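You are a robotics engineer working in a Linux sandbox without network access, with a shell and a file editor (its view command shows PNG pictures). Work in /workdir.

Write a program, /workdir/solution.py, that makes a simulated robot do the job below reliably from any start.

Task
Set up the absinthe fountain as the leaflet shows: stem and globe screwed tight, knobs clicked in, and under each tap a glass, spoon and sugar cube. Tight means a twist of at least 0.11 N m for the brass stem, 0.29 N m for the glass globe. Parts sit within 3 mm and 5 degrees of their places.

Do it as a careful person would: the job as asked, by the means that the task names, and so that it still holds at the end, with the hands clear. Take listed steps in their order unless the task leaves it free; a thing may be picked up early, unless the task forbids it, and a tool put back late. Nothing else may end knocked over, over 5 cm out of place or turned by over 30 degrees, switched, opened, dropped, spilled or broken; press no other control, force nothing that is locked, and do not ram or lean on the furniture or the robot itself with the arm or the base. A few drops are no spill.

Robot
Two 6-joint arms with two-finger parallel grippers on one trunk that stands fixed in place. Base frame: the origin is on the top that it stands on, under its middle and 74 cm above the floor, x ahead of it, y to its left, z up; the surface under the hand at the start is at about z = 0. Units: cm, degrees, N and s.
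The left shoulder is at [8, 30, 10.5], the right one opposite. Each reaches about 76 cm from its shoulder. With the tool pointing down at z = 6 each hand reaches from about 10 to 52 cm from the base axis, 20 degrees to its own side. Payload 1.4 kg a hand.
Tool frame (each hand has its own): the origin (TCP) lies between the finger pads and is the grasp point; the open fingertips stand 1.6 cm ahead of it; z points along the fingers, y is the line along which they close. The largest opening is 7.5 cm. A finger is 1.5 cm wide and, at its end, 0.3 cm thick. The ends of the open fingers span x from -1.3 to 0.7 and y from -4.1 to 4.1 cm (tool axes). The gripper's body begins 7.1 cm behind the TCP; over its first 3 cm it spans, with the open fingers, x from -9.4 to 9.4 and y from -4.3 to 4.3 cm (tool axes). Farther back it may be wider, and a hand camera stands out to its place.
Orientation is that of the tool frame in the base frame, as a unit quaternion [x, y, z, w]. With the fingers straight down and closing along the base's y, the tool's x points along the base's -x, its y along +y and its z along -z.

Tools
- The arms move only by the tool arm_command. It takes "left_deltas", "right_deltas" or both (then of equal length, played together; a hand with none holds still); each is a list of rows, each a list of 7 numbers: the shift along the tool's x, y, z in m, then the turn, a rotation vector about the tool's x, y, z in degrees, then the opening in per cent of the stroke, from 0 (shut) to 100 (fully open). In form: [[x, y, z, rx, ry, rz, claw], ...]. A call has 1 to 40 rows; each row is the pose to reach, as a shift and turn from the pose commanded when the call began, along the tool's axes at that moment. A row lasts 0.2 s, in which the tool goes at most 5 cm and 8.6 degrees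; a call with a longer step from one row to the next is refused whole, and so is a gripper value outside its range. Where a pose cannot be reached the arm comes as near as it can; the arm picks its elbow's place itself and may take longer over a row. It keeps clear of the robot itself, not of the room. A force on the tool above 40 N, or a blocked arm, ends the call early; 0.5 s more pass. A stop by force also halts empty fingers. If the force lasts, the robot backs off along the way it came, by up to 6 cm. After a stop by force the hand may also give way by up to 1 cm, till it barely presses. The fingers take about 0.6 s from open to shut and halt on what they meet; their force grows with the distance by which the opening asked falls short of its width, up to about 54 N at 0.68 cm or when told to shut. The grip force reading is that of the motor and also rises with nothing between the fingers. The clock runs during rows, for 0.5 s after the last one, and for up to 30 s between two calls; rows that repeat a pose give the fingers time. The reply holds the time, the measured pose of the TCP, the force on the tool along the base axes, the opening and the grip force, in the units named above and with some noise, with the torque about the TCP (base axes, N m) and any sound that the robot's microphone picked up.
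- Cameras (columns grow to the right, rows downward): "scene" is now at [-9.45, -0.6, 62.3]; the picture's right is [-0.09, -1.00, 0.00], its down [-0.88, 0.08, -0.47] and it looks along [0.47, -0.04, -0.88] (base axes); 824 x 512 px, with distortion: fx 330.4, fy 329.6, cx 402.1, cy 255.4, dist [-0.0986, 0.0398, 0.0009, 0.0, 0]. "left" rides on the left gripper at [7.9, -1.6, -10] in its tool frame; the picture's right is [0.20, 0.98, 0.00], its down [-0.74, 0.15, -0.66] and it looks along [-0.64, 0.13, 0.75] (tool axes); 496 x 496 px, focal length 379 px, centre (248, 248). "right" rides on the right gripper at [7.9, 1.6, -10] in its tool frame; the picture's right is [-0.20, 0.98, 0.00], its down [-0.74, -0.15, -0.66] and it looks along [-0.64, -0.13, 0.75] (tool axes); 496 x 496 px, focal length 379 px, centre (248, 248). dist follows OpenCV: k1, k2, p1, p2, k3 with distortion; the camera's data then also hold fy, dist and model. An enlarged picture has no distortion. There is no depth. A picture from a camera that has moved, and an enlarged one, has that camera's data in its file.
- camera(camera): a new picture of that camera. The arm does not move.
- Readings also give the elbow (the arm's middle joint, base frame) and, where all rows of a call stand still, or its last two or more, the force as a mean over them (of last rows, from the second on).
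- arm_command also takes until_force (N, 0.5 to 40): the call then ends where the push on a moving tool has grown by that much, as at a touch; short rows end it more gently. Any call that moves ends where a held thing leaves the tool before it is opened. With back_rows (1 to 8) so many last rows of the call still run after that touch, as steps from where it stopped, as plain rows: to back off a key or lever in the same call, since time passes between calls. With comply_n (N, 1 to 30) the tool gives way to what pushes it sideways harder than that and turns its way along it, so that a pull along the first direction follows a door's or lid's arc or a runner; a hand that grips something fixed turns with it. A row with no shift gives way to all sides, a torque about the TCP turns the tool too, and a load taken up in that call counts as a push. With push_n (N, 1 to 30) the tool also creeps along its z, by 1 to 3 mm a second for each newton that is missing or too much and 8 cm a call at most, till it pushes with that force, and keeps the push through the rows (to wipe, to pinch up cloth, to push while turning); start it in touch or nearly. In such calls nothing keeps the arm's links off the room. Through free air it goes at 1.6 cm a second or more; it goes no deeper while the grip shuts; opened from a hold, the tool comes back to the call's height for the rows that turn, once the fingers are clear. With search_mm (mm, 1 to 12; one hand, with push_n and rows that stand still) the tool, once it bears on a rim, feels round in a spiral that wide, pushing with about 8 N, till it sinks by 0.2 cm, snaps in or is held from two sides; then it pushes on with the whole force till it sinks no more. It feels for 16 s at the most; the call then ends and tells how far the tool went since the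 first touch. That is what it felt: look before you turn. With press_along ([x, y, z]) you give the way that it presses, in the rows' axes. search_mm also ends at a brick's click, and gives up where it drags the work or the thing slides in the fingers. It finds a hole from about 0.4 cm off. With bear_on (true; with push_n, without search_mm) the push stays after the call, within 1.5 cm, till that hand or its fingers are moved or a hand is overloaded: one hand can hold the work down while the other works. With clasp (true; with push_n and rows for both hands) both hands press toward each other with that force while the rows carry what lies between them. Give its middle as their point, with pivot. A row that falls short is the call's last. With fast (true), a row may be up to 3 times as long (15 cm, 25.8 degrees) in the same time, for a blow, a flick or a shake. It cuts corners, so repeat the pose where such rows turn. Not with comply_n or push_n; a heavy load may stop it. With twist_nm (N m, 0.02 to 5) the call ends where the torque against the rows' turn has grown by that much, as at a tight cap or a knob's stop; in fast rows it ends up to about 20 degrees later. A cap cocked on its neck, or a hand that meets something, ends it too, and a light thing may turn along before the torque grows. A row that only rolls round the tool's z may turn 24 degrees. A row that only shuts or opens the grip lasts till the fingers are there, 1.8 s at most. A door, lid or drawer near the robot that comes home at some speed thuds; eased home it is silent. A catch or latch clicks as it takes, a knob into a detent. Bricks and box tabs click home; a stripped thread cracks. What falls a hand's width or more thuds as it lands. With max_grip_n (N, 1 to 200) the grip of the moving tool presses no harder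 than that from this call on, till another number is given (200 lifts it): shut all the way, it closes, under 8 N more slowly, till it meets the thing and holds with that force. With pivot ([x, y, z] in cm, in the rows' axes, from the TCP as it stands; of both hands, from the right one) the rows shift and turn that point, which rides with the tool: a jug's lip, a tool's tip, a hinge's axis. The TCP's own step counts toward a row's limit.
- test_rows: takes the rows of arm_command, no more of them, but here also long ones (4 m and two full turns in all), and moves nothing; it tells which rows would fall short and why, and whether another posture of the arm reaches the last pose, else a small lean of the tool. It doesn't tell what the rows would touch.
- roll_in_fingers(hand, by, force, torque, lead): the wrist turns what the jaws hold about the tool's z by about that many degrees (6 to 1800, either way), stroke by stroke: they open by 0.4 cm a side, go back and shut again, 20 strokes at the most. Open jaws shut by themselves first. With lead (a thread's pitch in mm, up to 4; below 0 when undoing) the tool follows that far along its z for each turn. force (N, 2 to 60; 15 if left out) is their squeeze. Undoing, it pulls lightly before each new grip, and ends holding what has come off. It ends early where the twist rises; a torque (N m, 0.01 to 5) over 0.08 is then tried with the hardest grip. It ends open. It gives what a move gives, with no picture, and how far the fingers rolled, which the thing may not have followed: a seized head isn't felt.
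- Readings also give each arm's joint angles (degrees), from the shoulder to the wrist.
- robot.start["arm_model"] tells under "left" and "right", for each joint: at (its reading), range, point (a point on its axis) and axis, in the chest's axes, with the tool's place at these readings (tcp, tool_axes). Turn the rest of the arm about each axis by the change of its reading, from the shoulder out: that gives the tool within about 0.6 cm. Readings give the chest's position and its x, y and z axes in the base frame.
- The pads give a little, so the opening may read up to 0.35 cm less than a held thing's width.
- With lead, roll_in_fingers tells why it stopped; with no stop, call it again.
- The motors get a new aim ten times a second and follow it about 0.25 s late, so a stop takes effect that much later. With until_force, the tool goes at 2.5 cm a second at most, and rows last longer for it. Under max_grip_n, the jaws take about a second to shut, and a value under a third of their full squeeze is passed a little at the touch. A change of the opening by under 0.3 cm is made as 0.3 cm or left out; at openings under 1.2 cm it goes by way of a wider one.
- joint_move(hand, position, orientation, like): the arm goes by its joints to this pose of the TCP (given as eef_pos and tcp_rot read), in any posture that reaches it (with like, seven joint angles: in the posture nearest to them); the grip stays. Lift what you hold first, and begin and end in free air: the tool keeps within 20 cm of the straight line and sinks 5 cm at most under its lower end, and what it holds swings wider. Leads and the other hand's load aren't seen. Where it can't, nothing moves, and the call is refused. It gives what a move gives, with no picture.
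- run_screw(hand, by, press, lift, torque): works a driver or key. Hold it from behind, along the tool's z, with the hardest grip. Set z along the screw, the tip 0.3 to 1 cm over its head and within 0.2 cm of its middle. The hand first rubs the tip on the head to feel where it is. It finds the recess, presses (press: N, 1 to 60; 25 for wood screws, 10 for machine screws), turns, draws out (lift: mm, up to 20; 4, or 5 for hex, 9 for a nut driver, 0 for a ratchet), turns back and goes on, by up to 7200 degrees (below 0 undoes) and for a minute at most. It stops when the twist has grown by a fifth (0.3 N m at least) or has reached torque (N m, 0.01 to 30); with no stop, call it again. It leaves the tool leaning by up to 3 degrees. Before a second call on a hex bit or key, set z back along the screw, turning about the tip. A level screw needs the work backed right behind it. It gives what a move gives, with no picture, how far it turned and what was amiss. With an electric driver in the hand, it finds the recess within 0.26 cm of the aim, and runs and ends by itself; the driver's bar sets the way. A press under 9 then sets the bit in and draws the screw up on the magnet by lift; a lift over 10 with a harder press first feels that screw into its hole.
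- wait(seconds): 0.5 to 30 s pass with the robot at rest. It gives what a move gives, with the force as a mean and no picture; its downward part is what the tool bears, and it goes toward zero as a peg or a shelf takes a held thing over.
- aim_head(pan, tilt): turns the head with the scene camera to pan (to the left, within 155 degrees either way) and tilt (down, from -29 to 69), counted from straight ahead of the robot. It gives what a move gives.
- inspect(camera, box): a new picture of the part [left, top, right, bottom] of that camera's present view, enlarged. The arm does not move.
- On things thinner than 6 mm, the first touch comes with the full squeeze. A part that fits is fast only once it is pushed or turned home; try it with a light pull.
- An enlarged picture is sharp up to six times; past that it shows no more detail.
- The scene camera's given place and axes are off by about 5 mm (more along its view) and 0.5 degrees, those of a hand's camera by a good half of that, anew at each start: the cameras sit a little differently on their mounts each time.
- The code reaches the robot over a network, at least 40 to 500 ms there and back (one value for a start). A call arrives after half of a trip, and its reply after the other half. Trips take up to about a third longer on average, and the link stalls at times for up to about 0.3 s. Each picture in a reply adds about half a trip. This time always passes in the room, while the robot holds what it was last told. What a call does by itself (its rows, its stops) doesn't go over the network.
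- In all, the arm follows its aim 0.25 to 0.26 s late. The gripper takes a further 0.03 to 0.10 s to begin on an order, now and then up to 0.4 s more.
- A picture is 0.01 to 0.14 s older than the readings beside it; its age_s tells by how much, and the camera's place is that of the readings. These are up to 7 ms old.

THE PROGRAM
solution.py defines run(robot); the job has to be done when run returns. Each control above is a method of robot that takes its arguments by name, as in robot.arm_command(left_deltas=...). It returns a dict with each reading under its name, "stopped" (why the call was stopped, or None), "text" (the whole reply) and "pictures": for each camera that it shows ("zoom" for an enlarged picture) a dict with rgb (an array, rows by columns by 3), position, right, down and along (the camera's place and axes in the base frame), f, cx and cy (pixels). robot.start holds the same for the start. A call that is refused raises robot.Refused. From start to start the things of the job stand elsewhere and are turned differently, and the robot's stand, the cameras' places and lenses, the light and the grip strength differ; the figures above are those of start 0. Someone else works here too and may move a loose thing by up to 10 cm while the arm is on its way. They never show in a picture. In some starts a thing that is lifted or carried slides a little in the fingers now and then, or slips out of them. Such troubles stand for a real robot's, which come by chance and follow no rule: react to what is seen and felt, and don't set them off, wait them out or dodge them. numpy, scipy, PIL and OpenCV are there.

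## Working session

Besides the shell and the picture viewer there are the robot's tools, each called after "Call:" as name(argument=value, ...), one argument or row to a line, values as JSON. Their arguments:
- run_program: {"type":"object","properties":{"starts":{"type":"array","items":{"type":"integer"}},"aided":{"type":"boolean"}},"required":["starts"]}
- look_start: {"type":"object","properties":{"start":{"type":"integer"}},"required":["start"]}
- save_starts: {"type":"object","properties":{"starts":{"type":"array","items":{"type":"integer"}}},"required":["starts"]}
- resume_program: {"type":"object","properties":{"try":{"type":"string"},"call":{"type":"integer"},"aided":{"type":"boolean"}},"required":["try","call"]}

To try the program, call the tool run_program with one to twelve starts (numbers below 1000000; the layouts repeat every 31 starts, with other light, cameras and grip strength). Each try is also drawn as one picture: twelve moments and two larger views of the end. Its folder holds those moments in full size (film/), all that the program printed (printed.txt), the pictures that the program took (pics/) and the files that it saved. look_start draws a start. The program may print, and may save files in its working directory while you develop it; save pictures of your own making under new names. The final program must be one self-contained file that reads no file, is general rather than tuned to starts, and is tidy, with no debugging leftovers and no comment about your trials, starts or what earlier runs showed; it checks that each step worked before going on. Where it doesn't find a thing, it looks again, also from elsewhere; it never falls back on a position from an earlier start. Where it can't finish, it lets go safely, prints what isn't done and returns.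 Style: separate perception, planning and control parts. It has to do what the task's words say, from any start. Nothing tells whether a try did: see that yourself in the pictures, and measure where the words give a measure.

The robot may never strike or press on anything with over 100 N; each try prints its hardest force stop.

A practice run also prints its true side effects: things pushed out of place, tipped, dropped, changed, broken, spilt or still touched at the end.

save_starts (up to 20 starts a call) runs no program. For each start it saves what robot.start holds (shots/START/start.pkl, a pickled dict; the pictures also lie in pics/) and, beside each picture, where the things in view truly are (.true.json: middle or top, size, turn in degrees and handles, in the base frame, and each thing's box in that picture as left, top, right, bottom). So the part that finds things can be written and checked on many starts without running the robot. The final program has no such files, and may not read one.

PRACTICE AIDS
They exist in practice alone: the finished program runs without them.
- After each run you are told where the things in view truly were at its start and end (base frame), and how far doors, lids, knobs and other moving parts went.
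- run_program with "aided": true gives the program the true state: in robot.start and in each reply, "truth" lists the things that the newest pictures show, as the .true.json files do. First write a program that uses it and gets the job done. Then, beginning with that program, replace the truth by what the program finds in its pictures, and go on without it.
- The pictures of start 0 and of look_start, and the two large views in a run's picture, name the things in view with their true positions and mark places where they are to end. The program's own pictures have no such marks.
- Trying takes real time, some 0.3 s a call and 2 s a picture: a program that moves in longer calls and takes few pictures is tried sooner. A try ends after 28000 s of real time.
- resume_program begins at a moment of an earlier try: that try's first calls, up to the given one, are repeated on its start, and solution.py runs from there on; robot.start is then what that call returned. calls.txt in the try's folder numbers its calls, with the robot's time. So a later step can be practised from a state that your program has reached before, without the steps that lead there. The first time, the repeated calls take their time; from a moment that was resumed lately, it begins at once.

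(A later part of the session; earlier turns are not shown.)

View /workdir/runs/001_start0/pics/001_zoom.png

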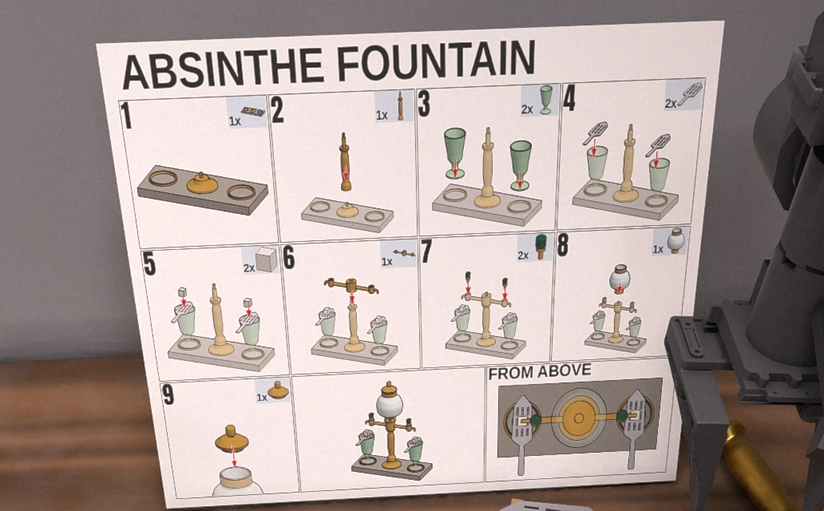

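View /workdir/runs/001_start0/pics/002_zoom.png

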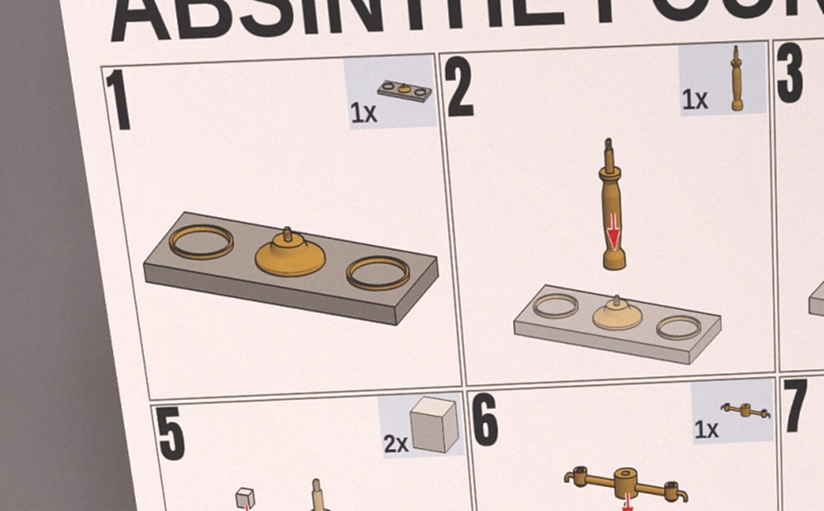

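View /workdir/runs/001_start0/pics/003_zoom.png

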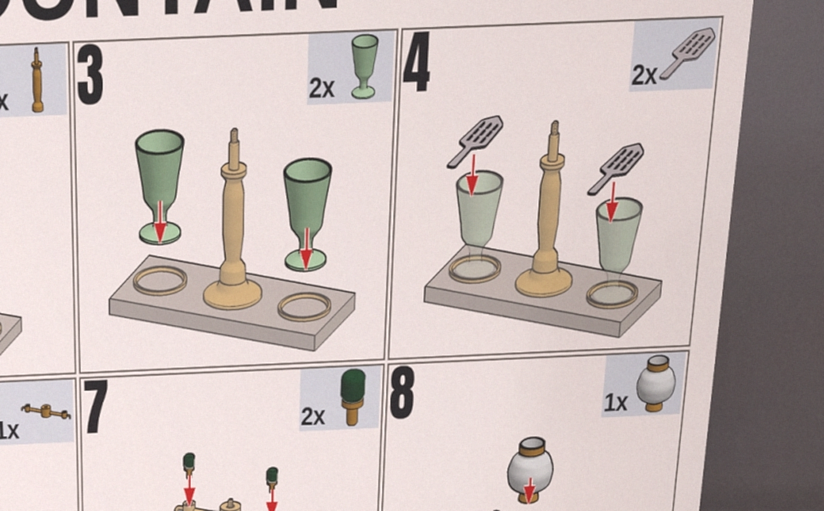

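View /workdir/runs/001_start0/pics/004_zoom.png

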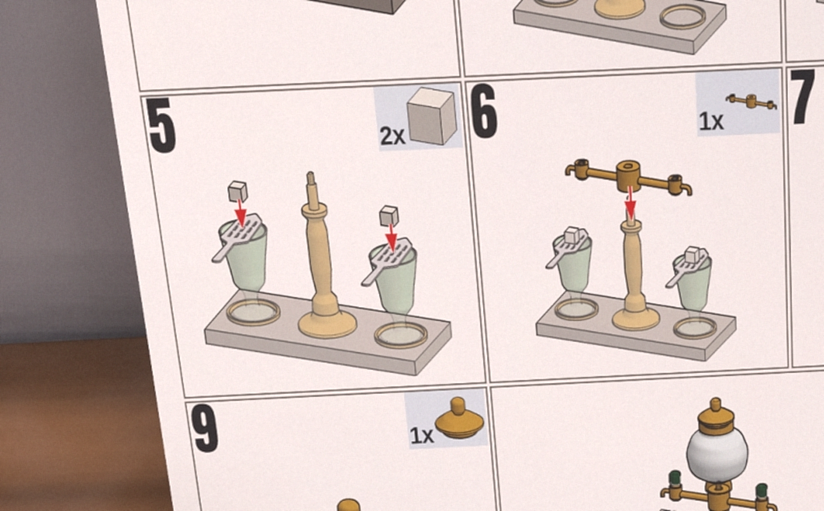

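View /workdir/runs/001_start0/pics/005_zoom.png

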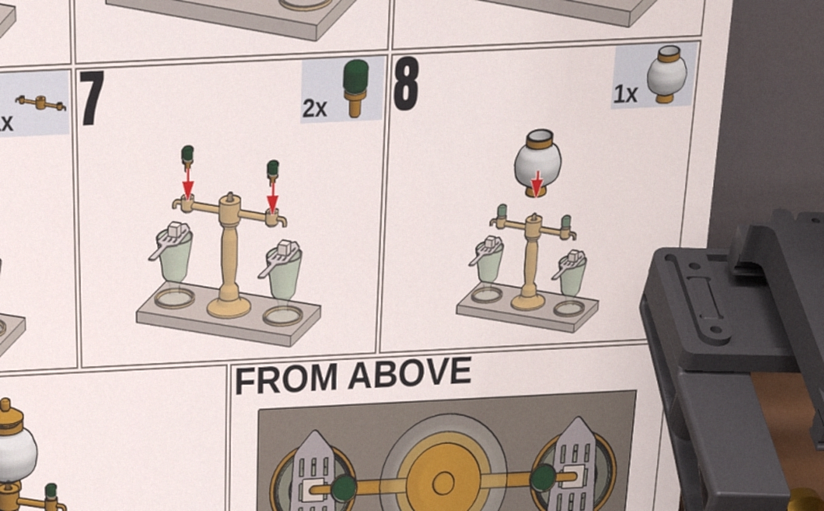

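View /workdir/runs/001_start0/pics/007_zoom.png

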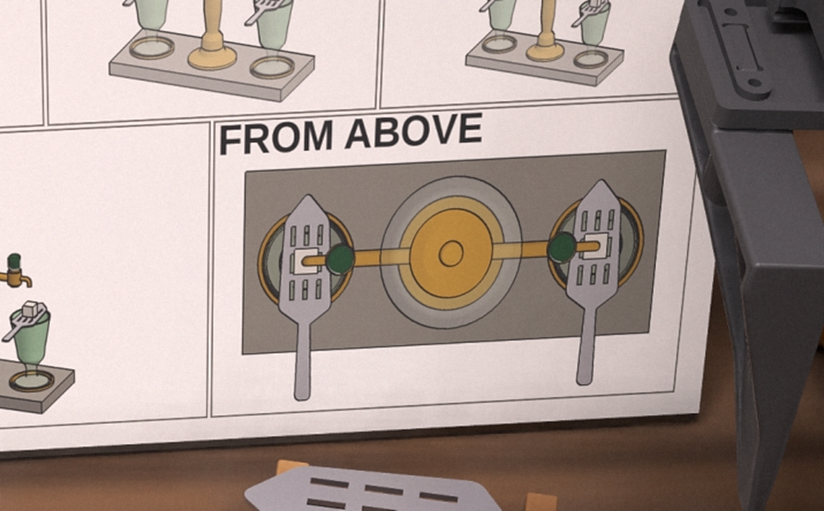

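View /workdir/runs/001_start0/film.png

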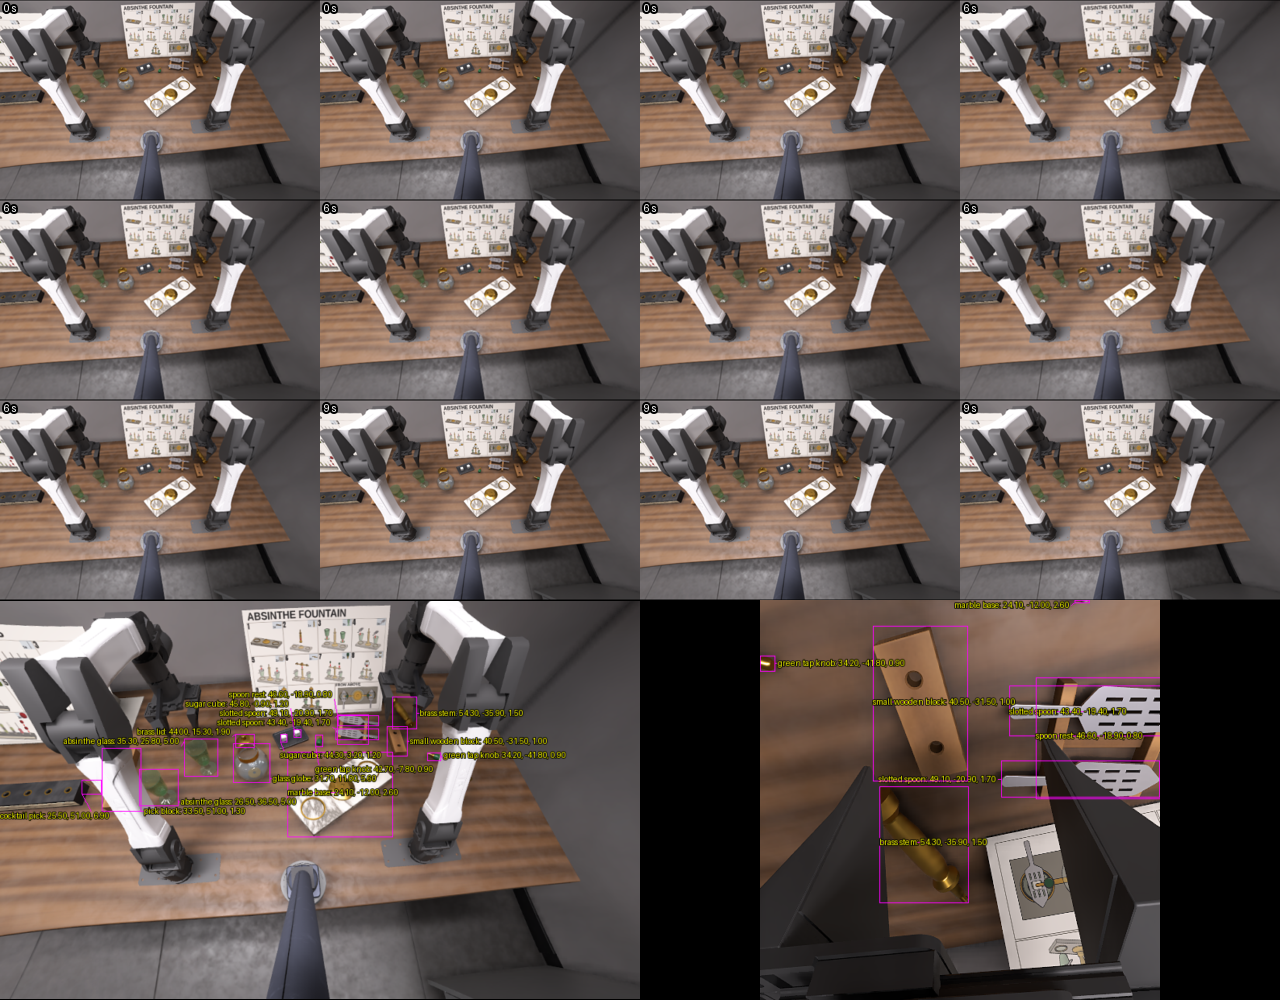

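```bash
cd /workdir; cat > show_truth.py <<'EOF'
import json,sys,glob
for s in map(int,sys.argv[1:]):
    print('--- start',s)
    seen=set()
    for c in ('scene','left','right'):
        for t in json.load(open(f'shots/{s}/pics/000_{c}.true.json'))['things']:
            k=(t['name'],tuple(t['centre']))
            if k in seen: continue
            seen.add(k)
            print('  ',t['name'],t['centre'],t['size'],t['yaw'],t['tilt'],t['foot_top_z'], {k:v for k,v in t.items() if k not in ('name','centre','size','yaw','tilt','foot_top_z','box')} or '')
EOF
python3 show_truth.py 1 2 3 4 5 6 7 8 9 10 11 12 13 14 15
python3 -c "
from PIL import Image
for g in range(4):
    im=Image.new('RGB',(1648,1024))
    for i in range(4):
        im.paste(Image.open(f'shots/{g*4+i}/pics/000_scene.png'),((i%2)*824,(i//2)*512))
    im.save(f'pics/m{g}.png')
"
```

```text
--- start 1
   marble base [24.0, -1.8, 2.6] [28.0, 11.5, 5.1] 86.0 0 [0.0, 5.1] 
   brass crossarm [16.8, -46.3, 1.5] [20.3, 3.2, 3.0] 73.0 0 [0.0, 3.0] 
   brass lid [39.5, 26.2, 1.9] [5.6, 5.6, 3.8] -124.0 0 [0.0, 3.8] 
   absinthe glass [51.4, 30.7, 5.0] [5.8, 5.8, 10.0] -65.0 0 [0.0, 10.1] 
   slotted spoon [40.8, -18.9, 1.7] [3.6, 13.1, 0.2] -15.0 0 [1.6, 1.8] 
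   sugar cube [37.0, 0.3, 1.2] [1.6, 1.6, 1.6] -67.0 0 [0.4, 2.0] 
   absinthe glass [13.7, 19.5, 5.0] [5.8, 5.8, 10.0] -170.0 0 [0.0, 10.1] 
   slotted spoon [46.4, -20.4, 1.7] [3.6, 13.1, 0.2] -15.0 0 [1.6, 1.8] 
   sugar cube [39.0, -3.6, 1.2] [1.6, 1.6, 1.6] -57.0 0 [0.4, 2.0] 
   brass stem [38.4, -41.0, 1.5] [3.2, 3.2, 16.3] -150.0 90 [-0.1, 3.2] 
   green tap knob [12.4, -9.3, 0.9] [1.8, 1.8, 3.6] -140.0 93 [-0.2, 2.0] 
   green tap knob [27.9, -34.6, 0.9] [1.8, 1.8, 3.6] -75.0 93 [-0.2, 2.0] 
   glass globe [46.0, 13.5, 5.6] [9.6, 9.6, 11.2] 14.0 0 [0.0, 11.2] 
   small wooden block [40.5, -31.5, 1.0] [10.0, 3.6, 2.0] 0.0 0 [0.0, 2.0] 
   spoon rest [43.9, -18.4, 0.8] [8.8, 9.6, 1.6] -105.0 0 [0.0, 1.6] 
   pick block [33.5, 51.0, 1.3] [20.0, 4.5, 2.6] 0.0 0 [0.0, 2.6] 
--- start 2
   marble base [31.5, 11.7, 2.6] [28.0, 11.5, 5.1] -94.0 0 [0.0, 5.1] 
   brass crossarm [26.8, -20.5, 1.5] [20.3, 3.2, 3.0] -92.0 0 [0.0, 3.0] 
   brass lid [35.5, 32.8, 1.9] [5.6, 5.6, 3.8] -38.0 0 [0.0, 3.8] 
   absinthe glass [22.8, 35.2, 5.0] [5.8, 5.8, 10.0] 62.0 0 [0.0, 10.1] 
   slotted spoon [43.6, -1.0, 1.7] [3.6, 13.1, 0.2] 5.0 0 [1.6, 1.8] 
   sugar cube [47.0, 18.0, 1.2] [1.6, 1.6, 1.6] -87.0 0 [0.4, 2.0] 
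   absinthe glass [13.4, 50.7, 5.0] [5.8, 5.8, 10.0] -136.0 0 [0.0, 10.1] 
   slotted spoon [49.3, -0.5, 1.7] [3.6, 13.1, 0.2] 5.0 0 [1.6, 1.8] 
   sugar cube [47.6, 13.7, 1.2] [1.6, 1.6, 1.6] -77.0 0 [0.4, 2.0] 
   brass stem [14.5, 1.1, 1.5] [3.2, 3.2, 16.3] -97.0 90 [-0.1, 3.2] 
   green tap knob [33.9, -31.6, 0.9] [1.8, 1.8, 3.6] -76.0 93 [-0.2, 2.0] 
   green tap knob [17.5, 14.3, 0.9] [1.8, 1.8, 3.6] -77.0 93 [-0.2, 2.0] 
   glass globe [48.4, 46.1, 5.6] [9.6, 9.6, 11.2] 120.0 0 [0.0, 11.2] 
   sugar dish [47.3, 15.8, 0.4] [10.0, 7.0, 0.8] -82.0 0 [0.0, 0.8] 
   small wooden block [40.5, -11.5, 1.0] [10.0, 3.6, 2.0] 0.0 0 [0.0, 2.0] 
   fountain leaflet [64.5, 10.8, 13.3] [42.0, 19.3, 26.5] -89.0 0 [0.0, 26.5] 
--- start 3
   marble base [32.7, -6.1, 2.6] [28.0, 11.5, 5.1] -89.0 0 [0.0, 5.1] 
   brass crossarm [34.8, -46.6, 1.5] [20.3, 3.2, 3.0] 7.0 0 [0.0, 3.0] 
   brass lid [36.7, 31.8, 1.9] [5.6, 5.6, 3.8] 31.0 0 [0.0, 3.8] 
   absinthe glass [25.1, 15.1, 5.0] [5.8, 5.8, 10.0] 17.0 0 [0.0, 10.1] 
   slotted spoon [42.9, -18.2, 1.7] [3.6, 13.1, 0.2] 5.0 0 [1.6, 1.8] 
   sugar cube [44.8, -0.2, 1.2] [1.6, 1.6, 1.6] -83.0 0 [0.4, 2.0] 
   absinthe glass [25.8, 34.2, 5.0] [5.8, 5.8, 10.0] 7.0 0 [0.0, 10.1] 
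   slotted spoon [48.7, -17.7, 1.7] [3.6, 13.1, 0.2] 5.0 0 [1.6, 1.8] 
   sugar cube [45.8, -4.5, 1.2] [1.6, 1.6, 1.6] -73.0 0 [0.4, 2.0] 
   brass stem [22.6, -20.9, 1.5] [3.2, 3.2, 16.3] 87.0 90 [-0.1, 3.2] 
   green tap knob [15.5, -10.3, 0.9] [1.8, 1.8, 3.6] -121.0 93 [-0.2, 2.0] 
   green tap knob [26.3, -35.9, 0.9] [1.8, 1.8, 3.6] -55.0 93 [-0.2, 2.0] 
   glass globe [45.7, 15.4, 5.6] [9.6, 9.6, 11.2] 15.0 0 [0.0, 11.2] 
   small wooden block [40.5, -31.5, 1.0] [10.0, 3.6, 2.0] 0.0 0 [0.0, 2.0] 
   spoon rest [45.7, -16.6, 0.8] [8.8, 9.6, 1.6] -85.0 0 [0.0, 1.6] 
   pick block [33.5, 51.0, 1.3] [20.0, 4.5, 2.6] 0.0 0 [0.0, 2.6] 
--- start 4
   marble base [20.1, -7.5, 2.6] [28.0, 11.5, 5.1] 108.0 0 [0.0, 5.1] 
   brass crossarm [40.7, -51.2, 1.5] [20.3, 3.2, 3.0] 34.0 0 [0.0, 3.0] 
   brass lid [20.8, 29.0, 1.9] [5.6, 5.6, 3.8] 180.0 0 [0.0, 3.8] 
   absinthe glass [18.7, 18.3, 5.0] [5.8, 5.8, 10.0] 47.0 0 [0.0, 10.1] 
   slotted spoon [44.6, -21.0, 1.7] [3.6, 13.1, 0.2] -6.0 0 [1.6, 1.8] 
   sugar cube [37.2, 3.7, 1.2] [1.6, 1.6, 1.6] -110.0 0 [0.4, 2.0] 
   absinthe glass [31.8, 17.4, 5.0] [5.8, 5.8, 10.0] -47.0 0 [0.0, 10.1] 
   slotted spoon [50.3, -21.7, 1.7] [3.6, 13.1, 0.2] -6.0 0 [1.6, 1.8] 
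   sugar cube [36.0, -0.6, 1.2] [1.6, 1.6, 1.6] -100.0 0 [0.4, 2.0] 
   brass stem [22.8, -33.8, 1.5] [3.2, 3.2, 16.3] -27.0 90 [-0.1, 3.2] 
   green tap knob [25.9, -26.3, 0.9] [1.8, 1.8, 3.6] -82.0 93 [-0.2, 2.0] 
   green tap knob [34.5, -10.2, 0.9] [1.8, 1.8, 3.6] -144.0 93 [-0.2, 2.0] 
   glass globe [47.5, 21.1, 5.6] [9.6, 9.6, 11.2] -19.0 0 [0.0, 11.2] 
   small wooden block [40.5, -31.5, 1.0] [10.0, 3.6, 2.0] 0.0 0 [0.0, 2.0] 
   spoon rest [47.6, -20.0, 0.8] [8.8, 9.6, 1.6] -96.0 0 [0.0, 1.6] 
   pick block [33.5, 51.0, 1.3] [20.0, 4.5, 2.6] 0.0 0 [0.0, 2.6] 
--- start 5
   marble base [31.8, 24.4, 2.6] [28.0, 11.5, 5.1] -94.0 0 [0.0, 5.1] 
   brass crossarm [44.6, -22.6, 1.5] [20.3, 3.2, 3.0] -31.0 0 [0.0, 3.0] 
   brass lid [32.8, 45.7, 1.9] [5.6, 5.6, 3.8] -26.0 0 [0.0, 3.8] 
   absinthe glass [18.0, 16.6, 5.0] [5.8, 5.8, 10.0] -45.0 0 [0.0, 10.1] 
   slotted spoon [42.9, 12.5, 1.7] [3.6, 13.1, 0.2] 4.0 0 [1.6, 1.8] 
   sugar cube [46.2, 31.0, 1.2] [1.6, 1.6, 1.6] -103.0 0 [0.4, 2.0] 
   absinthe glass [15.4, 42.8, 5.0] [5.8, 5.8, 10.0] 73.0 0 [0.0, 10.1] 
   slotted spoon [48.7, 12.9, 1.7] [3.6, 13.1, 0.2] 4.0 0 [1.6, 1.8] 
   sugar cube [45.6, 26.7, 1.2] [1.6, 1.6, 1.6] -93.0 0 [0.4, 2.0] 
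   brass stem [14.2, 1.0, 1.5] [3.2, 3.2, 16.3] 69.0 90 [-0.1, 3.2] 
   green tap knob [45.9, -11.7, 0.9] [1.8, 1.8, 3.6] -22.0 93 [-0.2, 2.0] 
   green tap knob [28.0, 1.6, 0.9] [1.8, 1.8, 3.6] -64.0 93 [-0.2, 2.0] 
   sugar dish [45.9, 28.8, 0.4] [10.0, 7.0, 0.8] -98.0 0 [0.0, 0.8] 
   spoon rest [45.7, 14.0, 0.8] [8.8, 9.6, 1.6] -86.0 0 [0.0, 1.6] 
   fountain leaflet [62.8, 18.3, 13.3] [42.0, 19.3, 26.5] -89.0 0 [0.0, 26.5] 
   small wooden block [40.5, -1.5, 1.0] [10.0, 3.6, 2.0] 0.0 0 [0.0, 2.0] 
--- start 6
   marble base [29.9, 18.0, 2.6] [28.0, 11.5, 5.1] -94.0 0 [0.0, 5.1] 
   brass crossarm [52.6, -12.8, 1.5] [20.3, 3.2, 3.0] -164.0 0 [0.0, 3.0] 
   brass lid [29.4, 61.1, 1.9] [5.6, 5.6, 3.8] -78.0 0 [0.0, 3.8] 
   absinthe glass [12.2, 17.8, 5.0] [5.8, 5.8, 10.0] 169.0 0 [0.0, 10.1] 
   slotted spoon [44.1, 10.3, 1.7] [3.6, 13.1, 0.2] -7.0 0 [1.6, 1.8] 
   sugar cube [43.4, 37.4, 1.2] [1.6, 1.6, 1.6] -90.0 0 [0.4, 2.0] 
   absinthe glass [23.5, 49.1, 5.0] [5.8, 5.8, 10.0] -62.0 0 [0.0, 10.1] 
   slotted spoon [49.8, 9.6, 1.7] [3.6, 13.1, 0.2] -7.0 0 [1.6, 1.8] 
   sugar cube [43.8, 33.1, 1.2] [1.6, 1.6, 1.6] -80.0 0 [0.4, 2.0] 
   brass stem [18.1, -5.4, 1.5] [3.2, 3.2, 16.3] 19.0 90 [-0.1, 3.2] 
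   green tap knob [30.6, -0.9, 0.9] [1.8, 1.8, 3.6] -108.0 93 [-0.2, 2.0] 
   green tap knob [34.3, -8.1, 0.9] [1.8, 1.8, 3.6] -40.0 93 [-0.2, 2.0] 
   sugar dish [43.6, 35.2, 0.4] [10.0, 7.0, 0.8] -85.0 0 [0.0, 0.8] 
   spoon rest [47.1, 11.3, 0.8] [8.8, 9.6, 1.6] -97.0 0 [0.0, 1.6] 
   fountain leaflet [63.6, 22.0, 13.3] [42.0, 19.3, 26.5] -90.0 0 [0.0, 26.5] 
   small wooden block [40.5, -1.5, 1.0] [10.0, 3.6, 2.0] 0.0 0 [0.0, 2.0] 
--- start 7
   marble base [32.6, -18.8, 2.6] [28.0, 11.5, 5.1] -90.0 0 [0.0, 5.1] 
   brass crossarm [31.0, -55.5, 1.5] [20.3, 3.2, 3.0] -168.0 0 [0.0, 3.0] 
   brass lid [33.5, 19.5, 1.9] [5.6, 5.6, 3.8] 158.0 0 [0.0, 3.8] 
   absinthe glass [21.1, 0.3, 5.0] [5.8, 5.8, 10.0] 22.0 0 [0.0, 10.1] 
   slotted spoon [42.9, -26.9, 1.7] [3.6, 13.1, 0.2] -11.0 0 [1.6, 1.8] 
   sugar cube [44.8, -4.7, 1.2] [1.6, 1.6, 1.6] -82.0 0 [0.4, 2.0] 
   absinthe glass [20.6, 16.6, 5.0] [5.8, 5.8, 10.0] -95.0 0 [0.0, 10.1] 
   slotted spoon [48.6, -27.9, 1.7] [3.6, 13.1, 0.2] -11.0 0 [1.6, 1.8] 
   sugar cube [45.8, -8.9, 1.2] [1.6, 1.6, 1.6] -72.0 0 [0.4, 2.0] 
   green tap knob [14.7, -20.3, 0.9] [1.8, 1.8, 3.6] -130.0 93 [-0.2, 2.0] 
   green tap knob [21.3, -30.0, 0.9] [1.8, 1.8, 3.6] 19.0 93 [-0.2, 2.0] 
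   glass globe [38.9, 8.5, 5.6] [9.6, 9.6, 11.2] 178.0 0 [0.0, 11.2] 
   spoon rest [46.0, -26.1, 0.8] [8.8, 9.6, 1.6] -101.0 0 [0.0, 1.6] 
   cocktail pick [37.5, 41.0, 6.9] [1.5, 1.5, 12.2] 90.0 0 [0.8, 13.0] 
   cocktail pick [41.5, 41.0, 6.9] [1.5, 1.5, 12.2] 90.0 0 [0.8, 13.0] 
   cocktail pick [33.5, 41.0, 6.9] [1.5, 1.5, 12.2] 90.0 0 [0.8, 13.0] 
--- start 8
   marble base [32.7, 11.1, 2.6] [28.0, 11.5, 5.1] -89.0 0 [0.0, 5.1] 
   brass crossarm [42.3, -26.2, 1.5] [20.3, 3.2, 3.0] 78.0 0 [0.0, 3.0] 
   brass lid [28.5, 56.0, 1.9] [5.6, 5.6, 3.8] -22.0 0 [0.0, 3.8] 
   absinthe glass [19.7, 12.6, 5.0] [5.8, 5.8, 10.0] -107.0 0 [0.0, 10.1] 
   slotted spoon [43.1, 1.6, 1.7] [3.6, 13.1, 0.2] 0.0 0 [1.6, 1.8] 
   sugar cube [47.2, 22.1, 1.2] [1.6, 1.6, 1.6] -88.0 0 [0.4, 2.0] 
   absinthe glass [19.5, 44.7, 5.0] [5.8, 5.8, 10.0] -75.0 0 [0.0, 10.1] 
   slotted spoon [48.9, 1.6, 1.7] [3.6, 13.1, 0.2] 0.0 0 [1.6, 1.8] 
   sugar cube [47.7, 17.7, 1.2] [1.6, 1.6, 1.6] -78.0 0 [0.4, 2.0] 
   brass stem [15.6, -2.5, 1.5] [3.2, 3.2, 16.3] 60.0 90 [-0.1, 3.2] 
   green tap knob [23.8, -12.0, 0.9] [1.8, 1.8, 3.6] -147.0 93 [-0.2, 2.0] 
   green tap knob [42.3, 11.5, 0.9] [1.8, 1.8, 3.6] -156.0 93 [-0.2, 2.0] 
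   glass globe [34.5, 39.5, 5.6] [9.6, 9.6, 11.2] -32.0 0 [0.0, 11.2] 
   sugar dish [47.5, 19.9, 0.4] [10.0, 7.0, 0.8] -83.0 0 [0.0, 0.8] 
   small wooden block [40.5, -11.5, 1.0] [10.0, 3.6, 2.0] 0.0 0 [0.0, 2.0] 
   spoon rest [46.0, 2.9, 0.8] [8.8, 9.6, 1.6] -90.0 0 [0.0, 1.6] 
--- start 9
   marble base [15.4, 2.3, 2.6] [28.0, 11.5, 5.1] -88.0 0 [0.0, 5.1] 
   brass crossarm [44.8, -38.4, 1.5] [20.3, 3.2, 3.0] 88.0 0 [0.0, 3.0] 
   brass lid [40.4, 37.1, 1.9] [5.6, 5.6, 3.8] -64.0 0 [0.0, 3.8] 
   absinthe glass [27.6, -0.1, 5.0] [5.8, 5.8, 10.0] -155.0 0 [0.0, 10.1] 
   slotted spoon [41.4, -9.5, 1.7] [3.6, 13.1, 0.2] 22.0 0 [1.6, 1.8] 
   sugar cube [47.6, 15.5, 1.2] [1.6, 1.6, 1.6] -97.0 0 [0.4, 2.0] 
   absinthe glass [15.0, 22.0, 5.0] [5.8, 5.8, 10.0] 74.0 0 [0.0, 10.1] 
   slotted spoon [46.8, -7.4, 1.7] [3.6, 13.1, 0.2] 22.0 0 [1.6, 1.8] 
   sugar cube [47.5, 11.1, 1.2] [1.6, 1.6, 1.6] -87.0 0 [0.4, 2.0] 
   brass stem [28.7, -11.3, 1.5] [3.2, 3.2, 16.3] -136.0 90 [-0.1, 3.2] 
   green tap knob [29.4, -31.8, 0.9] [1.8, 1.8, 3.6] -61.0 93 [-0.2, 2.0] 
   green tap knob [22.1, -25.3, 0.9] [1.8, 1.8, 3.6] -95.0 93 [-0.1, 1.9] 
   glass globe [32.6, 12.7, 5.6] [9.6, 9.6, 11.2] -29.0 0 [0.0, 11.2] 
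   small wooden block [40.5, -21.5, 1.0] [10.0, 3.6, 2.0] 0.0 0 [0.0, 2.0] 
   sugar dish [47.6, 13.3, 0.4] [10.0, 7.0, 0.8] -92.0 0 [0.0, 0.8] 
   spoon rest [43.6, -7.2, 0.8] [8.8, 9.6, 1.6] -68.0 0 [0.0, 1.6] 
--- start 10
   marble base [32.1, 2.1, 2.6] [28.0, 11.5, 5.1] -85.0 0 [0.0, 5.1] 
   brass crossarm [47.0, -32.7, 1.5] [20.3, 3.2, 3.0] 170.0 0 [0.0, 3.0] 
   brass lid [43.5, 20.7, 1.9] [5.6, 5.6, 3.8] 91.0 0 [0.0, 3.8] 
   absinthe glass [24.0, 23.9, 5.0] [5.8, 5.8, 10.0] 120.0 0 [0.0, 10.1] 
   slotted spoon [43.3, -10.0, 1.7] [3.6, 13.1, 0.2] -1.0 0 [1.6, 1.8] 
   sugar cube [47.6, 10.6, 1.2] [1.6, 1.6, 1.6] -93.0 0 [0.4, 2.0] 
   absinthe glass [10.1, 7.9, 5.0] [5.8, 5.8, 10.0] -110.0 0 [0.0, 10.1] 
   slotted spoon [49.1, -10.1, 1.7] [3.6, 13.1, 0.2] -1.0 0 [1.6, 1.8] 
   sugar cube [47.7, 6.2, 1.2] [1.6, 1.6, 1.6] -83.0 0 [0.4, 2.0] 
   brass stem [15.1, -12.8, 1.5] [3.2, 3.2, 16.3] -98.0 90 [-0.1, 3.2] 
   green tap knob [29.6, -29.3, 0.9] [1.8, 1.8, 3.6] 84.0 93 [-0.2, 2.0] 
   green tap knob [25.3, -17.6, 0.9] [1.8, 1.8, 3.6] 167.0 93 [-0.2, 2.0] 
   glass globe [25.1, 36.0, 5.6] [9.6, 9.6, 11.2] 16.0 0 [0.0, 11.2] 
   small wooden block [40.5, -21.5, 1.0] [10.0, 3.6, 2.0] 0.0 0 [0.0, 2.0] 
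   spoon rest [46.2, -8.7, 0.8] [8.8, 9.6, 1.6] -91.0 0 [0.0, 1.6] 
   sugar dish [47.6, 8.4, 0.4] [10.0, 7.0, 0.8] -88.0 0 [0.0, 0.8] 
--- start 11
   marble base [23.2, -50.1, 2.6] [28.0, 11.5, 5.1] 0.0 0 [0.0, 5.1] 
   brass crossarm [12.1, -72.8, 1.5] [20.3, 3.2, 3.0] 146.0 0 [0.0, 3.0] 
   brass lid [53.3, -18.5, 1.9] [5.6, 5.6, 3.8] 2.0 0 [0.0, 3.8] 
   absinthe glass [28.3, -8.3, 5.0] [5.8, 5.8, 10.0] -173.0 0 [0.0, 10.1] 
   sugar cube [41.4, -29.5, 1.2] [1.6, 1.6, 1.6] -63.0 0 [0.4, 2.0] 
   absinthe glass [21.3, -34.8, 5.0] [5.8, 5.8, 10.0] -119.0 0 [0.0, 10.1] 
   slotted spoon [49.5, -57.5, 1.7] [3.6, 13.1, 0.2] 1.0 0 [1.6, 1.8] 
   sugar cube [43.7, -33.2, 1.2] [1.6, 1.6, 1.6] -53.0 0 [0.4, 2.0] 
   brass stem [31.9, -65.3, 1.5] [3.2, 3.2, 16.3] 175.0 90 [-0.1, 3.2] 
   green tap knob [23.8, -90.4, 0.9] [1.8, 1.8, 3.6] 73.0 93 [-0.1, 1.9] 
   green tap knob [13.8, -61.0, 0.9] [1.8, 1.8, 3.6] -143.0 93 [-0.2, 2.0] 
   glass globe [26.3, -19.4, 5.6] [9.6, 9.6, 11.2] -164.0 0 [0.0, 11.2] 
   sugar dish [42.6, -31.4, 0.4] [10.0, 7.0, 0.8] -58.0 0 [0.0, 0.8] 
   black stand [29.5, 35.0, 1.6] [27.0, 7.0, 3.2] -90.0 0 [0.0, 3.2] 
   cocktail pick [41.5, 11.0, 6.9] [1.5, 1.5, 12.2] 90.0 0 [0.8, 13.0] 
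   cocktail pick [37.5, 11.0, 6.9] [1.5, 1.5, 12.2] 90.0 0 [0.8, 13.0] 
--- start 12
   marble base [22.7, -4.4, 2.6] [28.0, 11.5, 5.1] 177.0 0 [0.0, 5.1] 
   brass crossarm [31.5, -44.8, 1.5] [20.3, 3.2, 3.0] -156.0 0 [0.0, 3.0] 
   brass lid [37.5, 10.1, 1.9] [5.6, 5.6, 3.8] 93.0 0 [0.0, 3.8] 
   absinthe glass [47.6, 22.2, 5.0] [5.8, 5.8, 10.0] -94.0 0 [0.0, 10.1] 
   slotted spoon [42.6, -18.8, 1.7] [3.6, 13.1, 0.2] -10.0 0 [1.6, 1.8] 
   sugar cube [43.4, 1.6, 1.2] [1.6, 1.6, 1.6] -102.0 0 [0.4, 2.0] 
   absinthe glass [22.2, 15.1, 5.0] [5.8, 5.8, 10.0] -151.0 0 [0.0, 10.1] 
   slotted spoon [48.3, -19.8, 1.7] [3.6, 13.1, 0.2] -10.0 0 [1.6, 1.8] 
   sugar cube [42.9, -2.8, 1.2] [1.6, 1.6, 1.6] -92.0 0 [0.4, 2.0] 
   brass stem [20.1, -17.3, 1.5] [3.2, 3.2, 16.3] 143.0 90 [-0.1, 3.2] 
   green tap knob [32.1, -24.1, 0.9] [1.8, 1.8, 3.6] -112.0 93 [-0.2, 2.0] 
   green tap knob [32.1, -17.9, 0.9] [1.8, 1.8, 3.6] -13.0 93 [-0.1, 1.9] 
   glass globe [24.6, 27.8, 5.6] [9.6, 9.6, 11.2] 10.0 0 [0.0, 11.2] 
   small wooden block [40.5, -31.5, 1.0] [10.0, 3.6, 2.0] 0.0 0 [0.0, 2.0] 
   spoon rest [45.7, -18.0, 0.8] [8.8, 9.6, 1.6] -100.0 0 [0.0, 1.6] 
   pick block [33.5, 51.0, 1.3] [20.0, 4.5, 2.6] 0.0 0 [0.0, 2.6] 
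--- start 13
   marble base [18.7, 21.2, 2.6] [28.0, 11.5, 5.1] -92.0 0 [0.0, 5.1] 
   brass crossarm [40.4, -21.2, 1.5] [20.3, 3.2, 3.0] 78.0 0 [0.0, 3.0] 
   brass lid [55.6, 51.7, 1.9] [5.6, 5.6, 3.8] -41.0 0 [0.0, 3.8] 
   absinthe glass [34.5, 41.1, 5.0] [5.8, 5.8, 10.0] 32.0 0 [0.0, 10.1] 
   slotted spoon [42.1, 12.9, 1.7] [3.6, 13.1, 0.2] -2.0 0 [1.6, 1.8] 
   sugar cube [38.7, 29.5, 1.2] [1.6, 1.6, 1.6] -79.0 0 [0.4, 2.0] 
   absinthe glass [18.8, 46.7, 5.0] [5.8, 5.8, 10.0] 114.0 0 [0.0, 10.1] 
   slotted spoon [47.9, 12.7, 1.7] [3.6, 13.1, 0.2] -2.0 0 [1.6, 1.8] 
   sugar cube [39.9, 25.2, 1.2] [1.6, 1.6, 1.6] -69.0 0 [0.4, 2.0] 
   brass stem [29.9, -2.7, 1.5] [3.2, 3.2, 16.3] 102.0 90 [-0.1, 3.2] 
   green tap knob [11.7, 3.5, 0.9] [1.8, 1.8, 3.6] -78.0 93 [-0.2, 2.0] 
   green tap knob [30.3, 27.7, 0.9] [1.8, 1.8, 3.6] 154.0 93 [-0.2, 2.0] 
   glass globe [24.8, 59.6, 5.6] [9.6, 9.6, 11.2] -114.0 0 [0.0, 11.2] 
   sugar dish [39.3, 27.4, 0.4] [10.0, 7.0, 0.8] -74.0 0 [0.0, 0.8] 
   spoon rest [45.1, 14.1, 0.8] [8.8, 9.6, 1.6] -92.0 0 [0.0, 1.6] 
   fountain leaflet [63.8, 24.1, 13.3] [42.0, 19.3, 26.5] -92.0 0 [0.0, 26.5] 
--- start 14
   marble base [33.5, 4.1, 2.6] [28.0, 11.5, 5.1] -91.0 0 [0.0, 5.1] 
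   brass crossarm [34.0, -27.8, 1.5] [20.3, 3.2, 3.0] 174.0 0 [0.0, 3.0] 
   brass lid [14.8, 14.4, 1.9] [5.6, 5.6, 3.8] -39.0 0 [0.0, 3.8] 
   absinthe glass [30.0, 24.5, 5.0] [5.8, 5.8, 10.0] 116.0 0 [0.0, 10.1] 
   slotted spoon [44.2, -6.2, 1.7] [3.6, 13.1, 0.2] 3.0 0 [1.6, 1.8] 
   sugar cube [47.9, 14.8, 1.2] [1.6, 1.6, 1.6] -94.0 0 [0.4, 2.0] 
   slotted spoon [50.0, -5.9, 1.7] [3.6, 13.1, 0.2] 3.0 0 [1.6, 1.8] 
   sugar cube [48.0, 10.4, 1.2] [1.6, 1.6, 1.6] -84.0 0 [0.4, 2.0] 
   brass stem [14.2, 0.2, 1.5] [3.2, 3.2, 16.3] -109.0 90 [-0.1, 3.2] 
   green tap knob [53.9, -23.2, 0.9] [1.8, 1.8, 3.6] 47.0 93 [-0.2, 2.0] 
   glass globe [40.6, 26.7, 5.6] [9.6, 9.6, 11.2] 85.0 0 [0.0, 11.2] 
   small wooden block [40.5, -21.5, 1.0] [10.0, 3.6, 2.0] 0.0 0 [0.0, 2.0] 
   sugar dish [48.0, 12.6, 0.4] [10.0, 7.0, 0.8] -89.0 0 [0.0, 0.8] 
   spoon rest [47.0, -4.7, 0.8] [8.8, 9.6, 1.6] -87.0 0 [0.0, 1.6] 
   cocktail pick [33.5, 61.0, 6.9] [1.5, 1.5, 12.2] 90.0 0 [0.8, 13.0] 
   pick block [33.5, 61.0, 1.3] [20.0, 4.5, 2.6] 0.0 0 [0.0, 2.6] 
--- start 15
   marble base [31.8, -10.1, 2.6] [28.0, 11.5, 5.1] -90.0 0 [0.0, 5.1] 
   brass crossarm [19.0, -47.5, 1.5] [20.3, 3.2, 3.0] 125.0 0 [0.0, 3.0] 
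   brass lid [19.5, 24.0, 1.9] [5.6, 5.6, 3.8] -152.0 0 [0.0, 3.8] 
   absinthe glass [33.9, 38.5, 5.0] [5.8, 5.8, 10.0] -70.0 0 [0.0, 10.1] 
   slotted spoon [42.4, -15.7, 1.7] [3.6, 13.1, 0.2] 7.0 0 [1.6, 1.8] 
   sugar cube [46.0, 6.9, 1.2] [1.6, 1.6, 1.6] -95.0 0 [0.4, 2.0] 
   absinthe glass [12.3, 0.7, 5.0] [5.8, 5.8, 10.0] -62.0 0 [0.0, 10.1] 
   slotted spoon [48.1, -14.9, 1.7] [3.6, 13.1, 0.2] 7.0 0 [1.6, 1.8] 
   sugar cube [46.0, 2.5, 1.2] [1.6, 1.6, 1.6] -85.0 0 [0.4, 2.0] 
   brass stem [17.6, -15.2, 1.5] [3.2, 3.2, 16.3] 59.0 90 [-0.1, 3.2] 
   green tap knob [38.5, -44.9, 0.9] [1.8, 1.8, 3.6] -1.0 93 [-0.2, 2.0] 
   green tap knob [23.5, -30.5, 0.9] [1.8, 1.8, 3.6] -157.0 93 [-0.2, 2.0] 
   glass globe [36.0, 19.4, 5.6] [9.6, 9.6, 11.2] -164.0 0 [0.0, 11.2] 
   small wooden block [40.5, -31.5, 1.0] [10.0, 3.6, 2.0] 0.0 0 [0.0, 2.0] 
   spoon rest [45.1, -14.0, 0.8] [8.8, 9.6, 1.6] -83.0 0 [0.0, 1.6] 
   pick block [33.5, 51.0, 1.3] [20.0, 4.5, 2.6] 0.0 0 [0.0, 2.6] 
```

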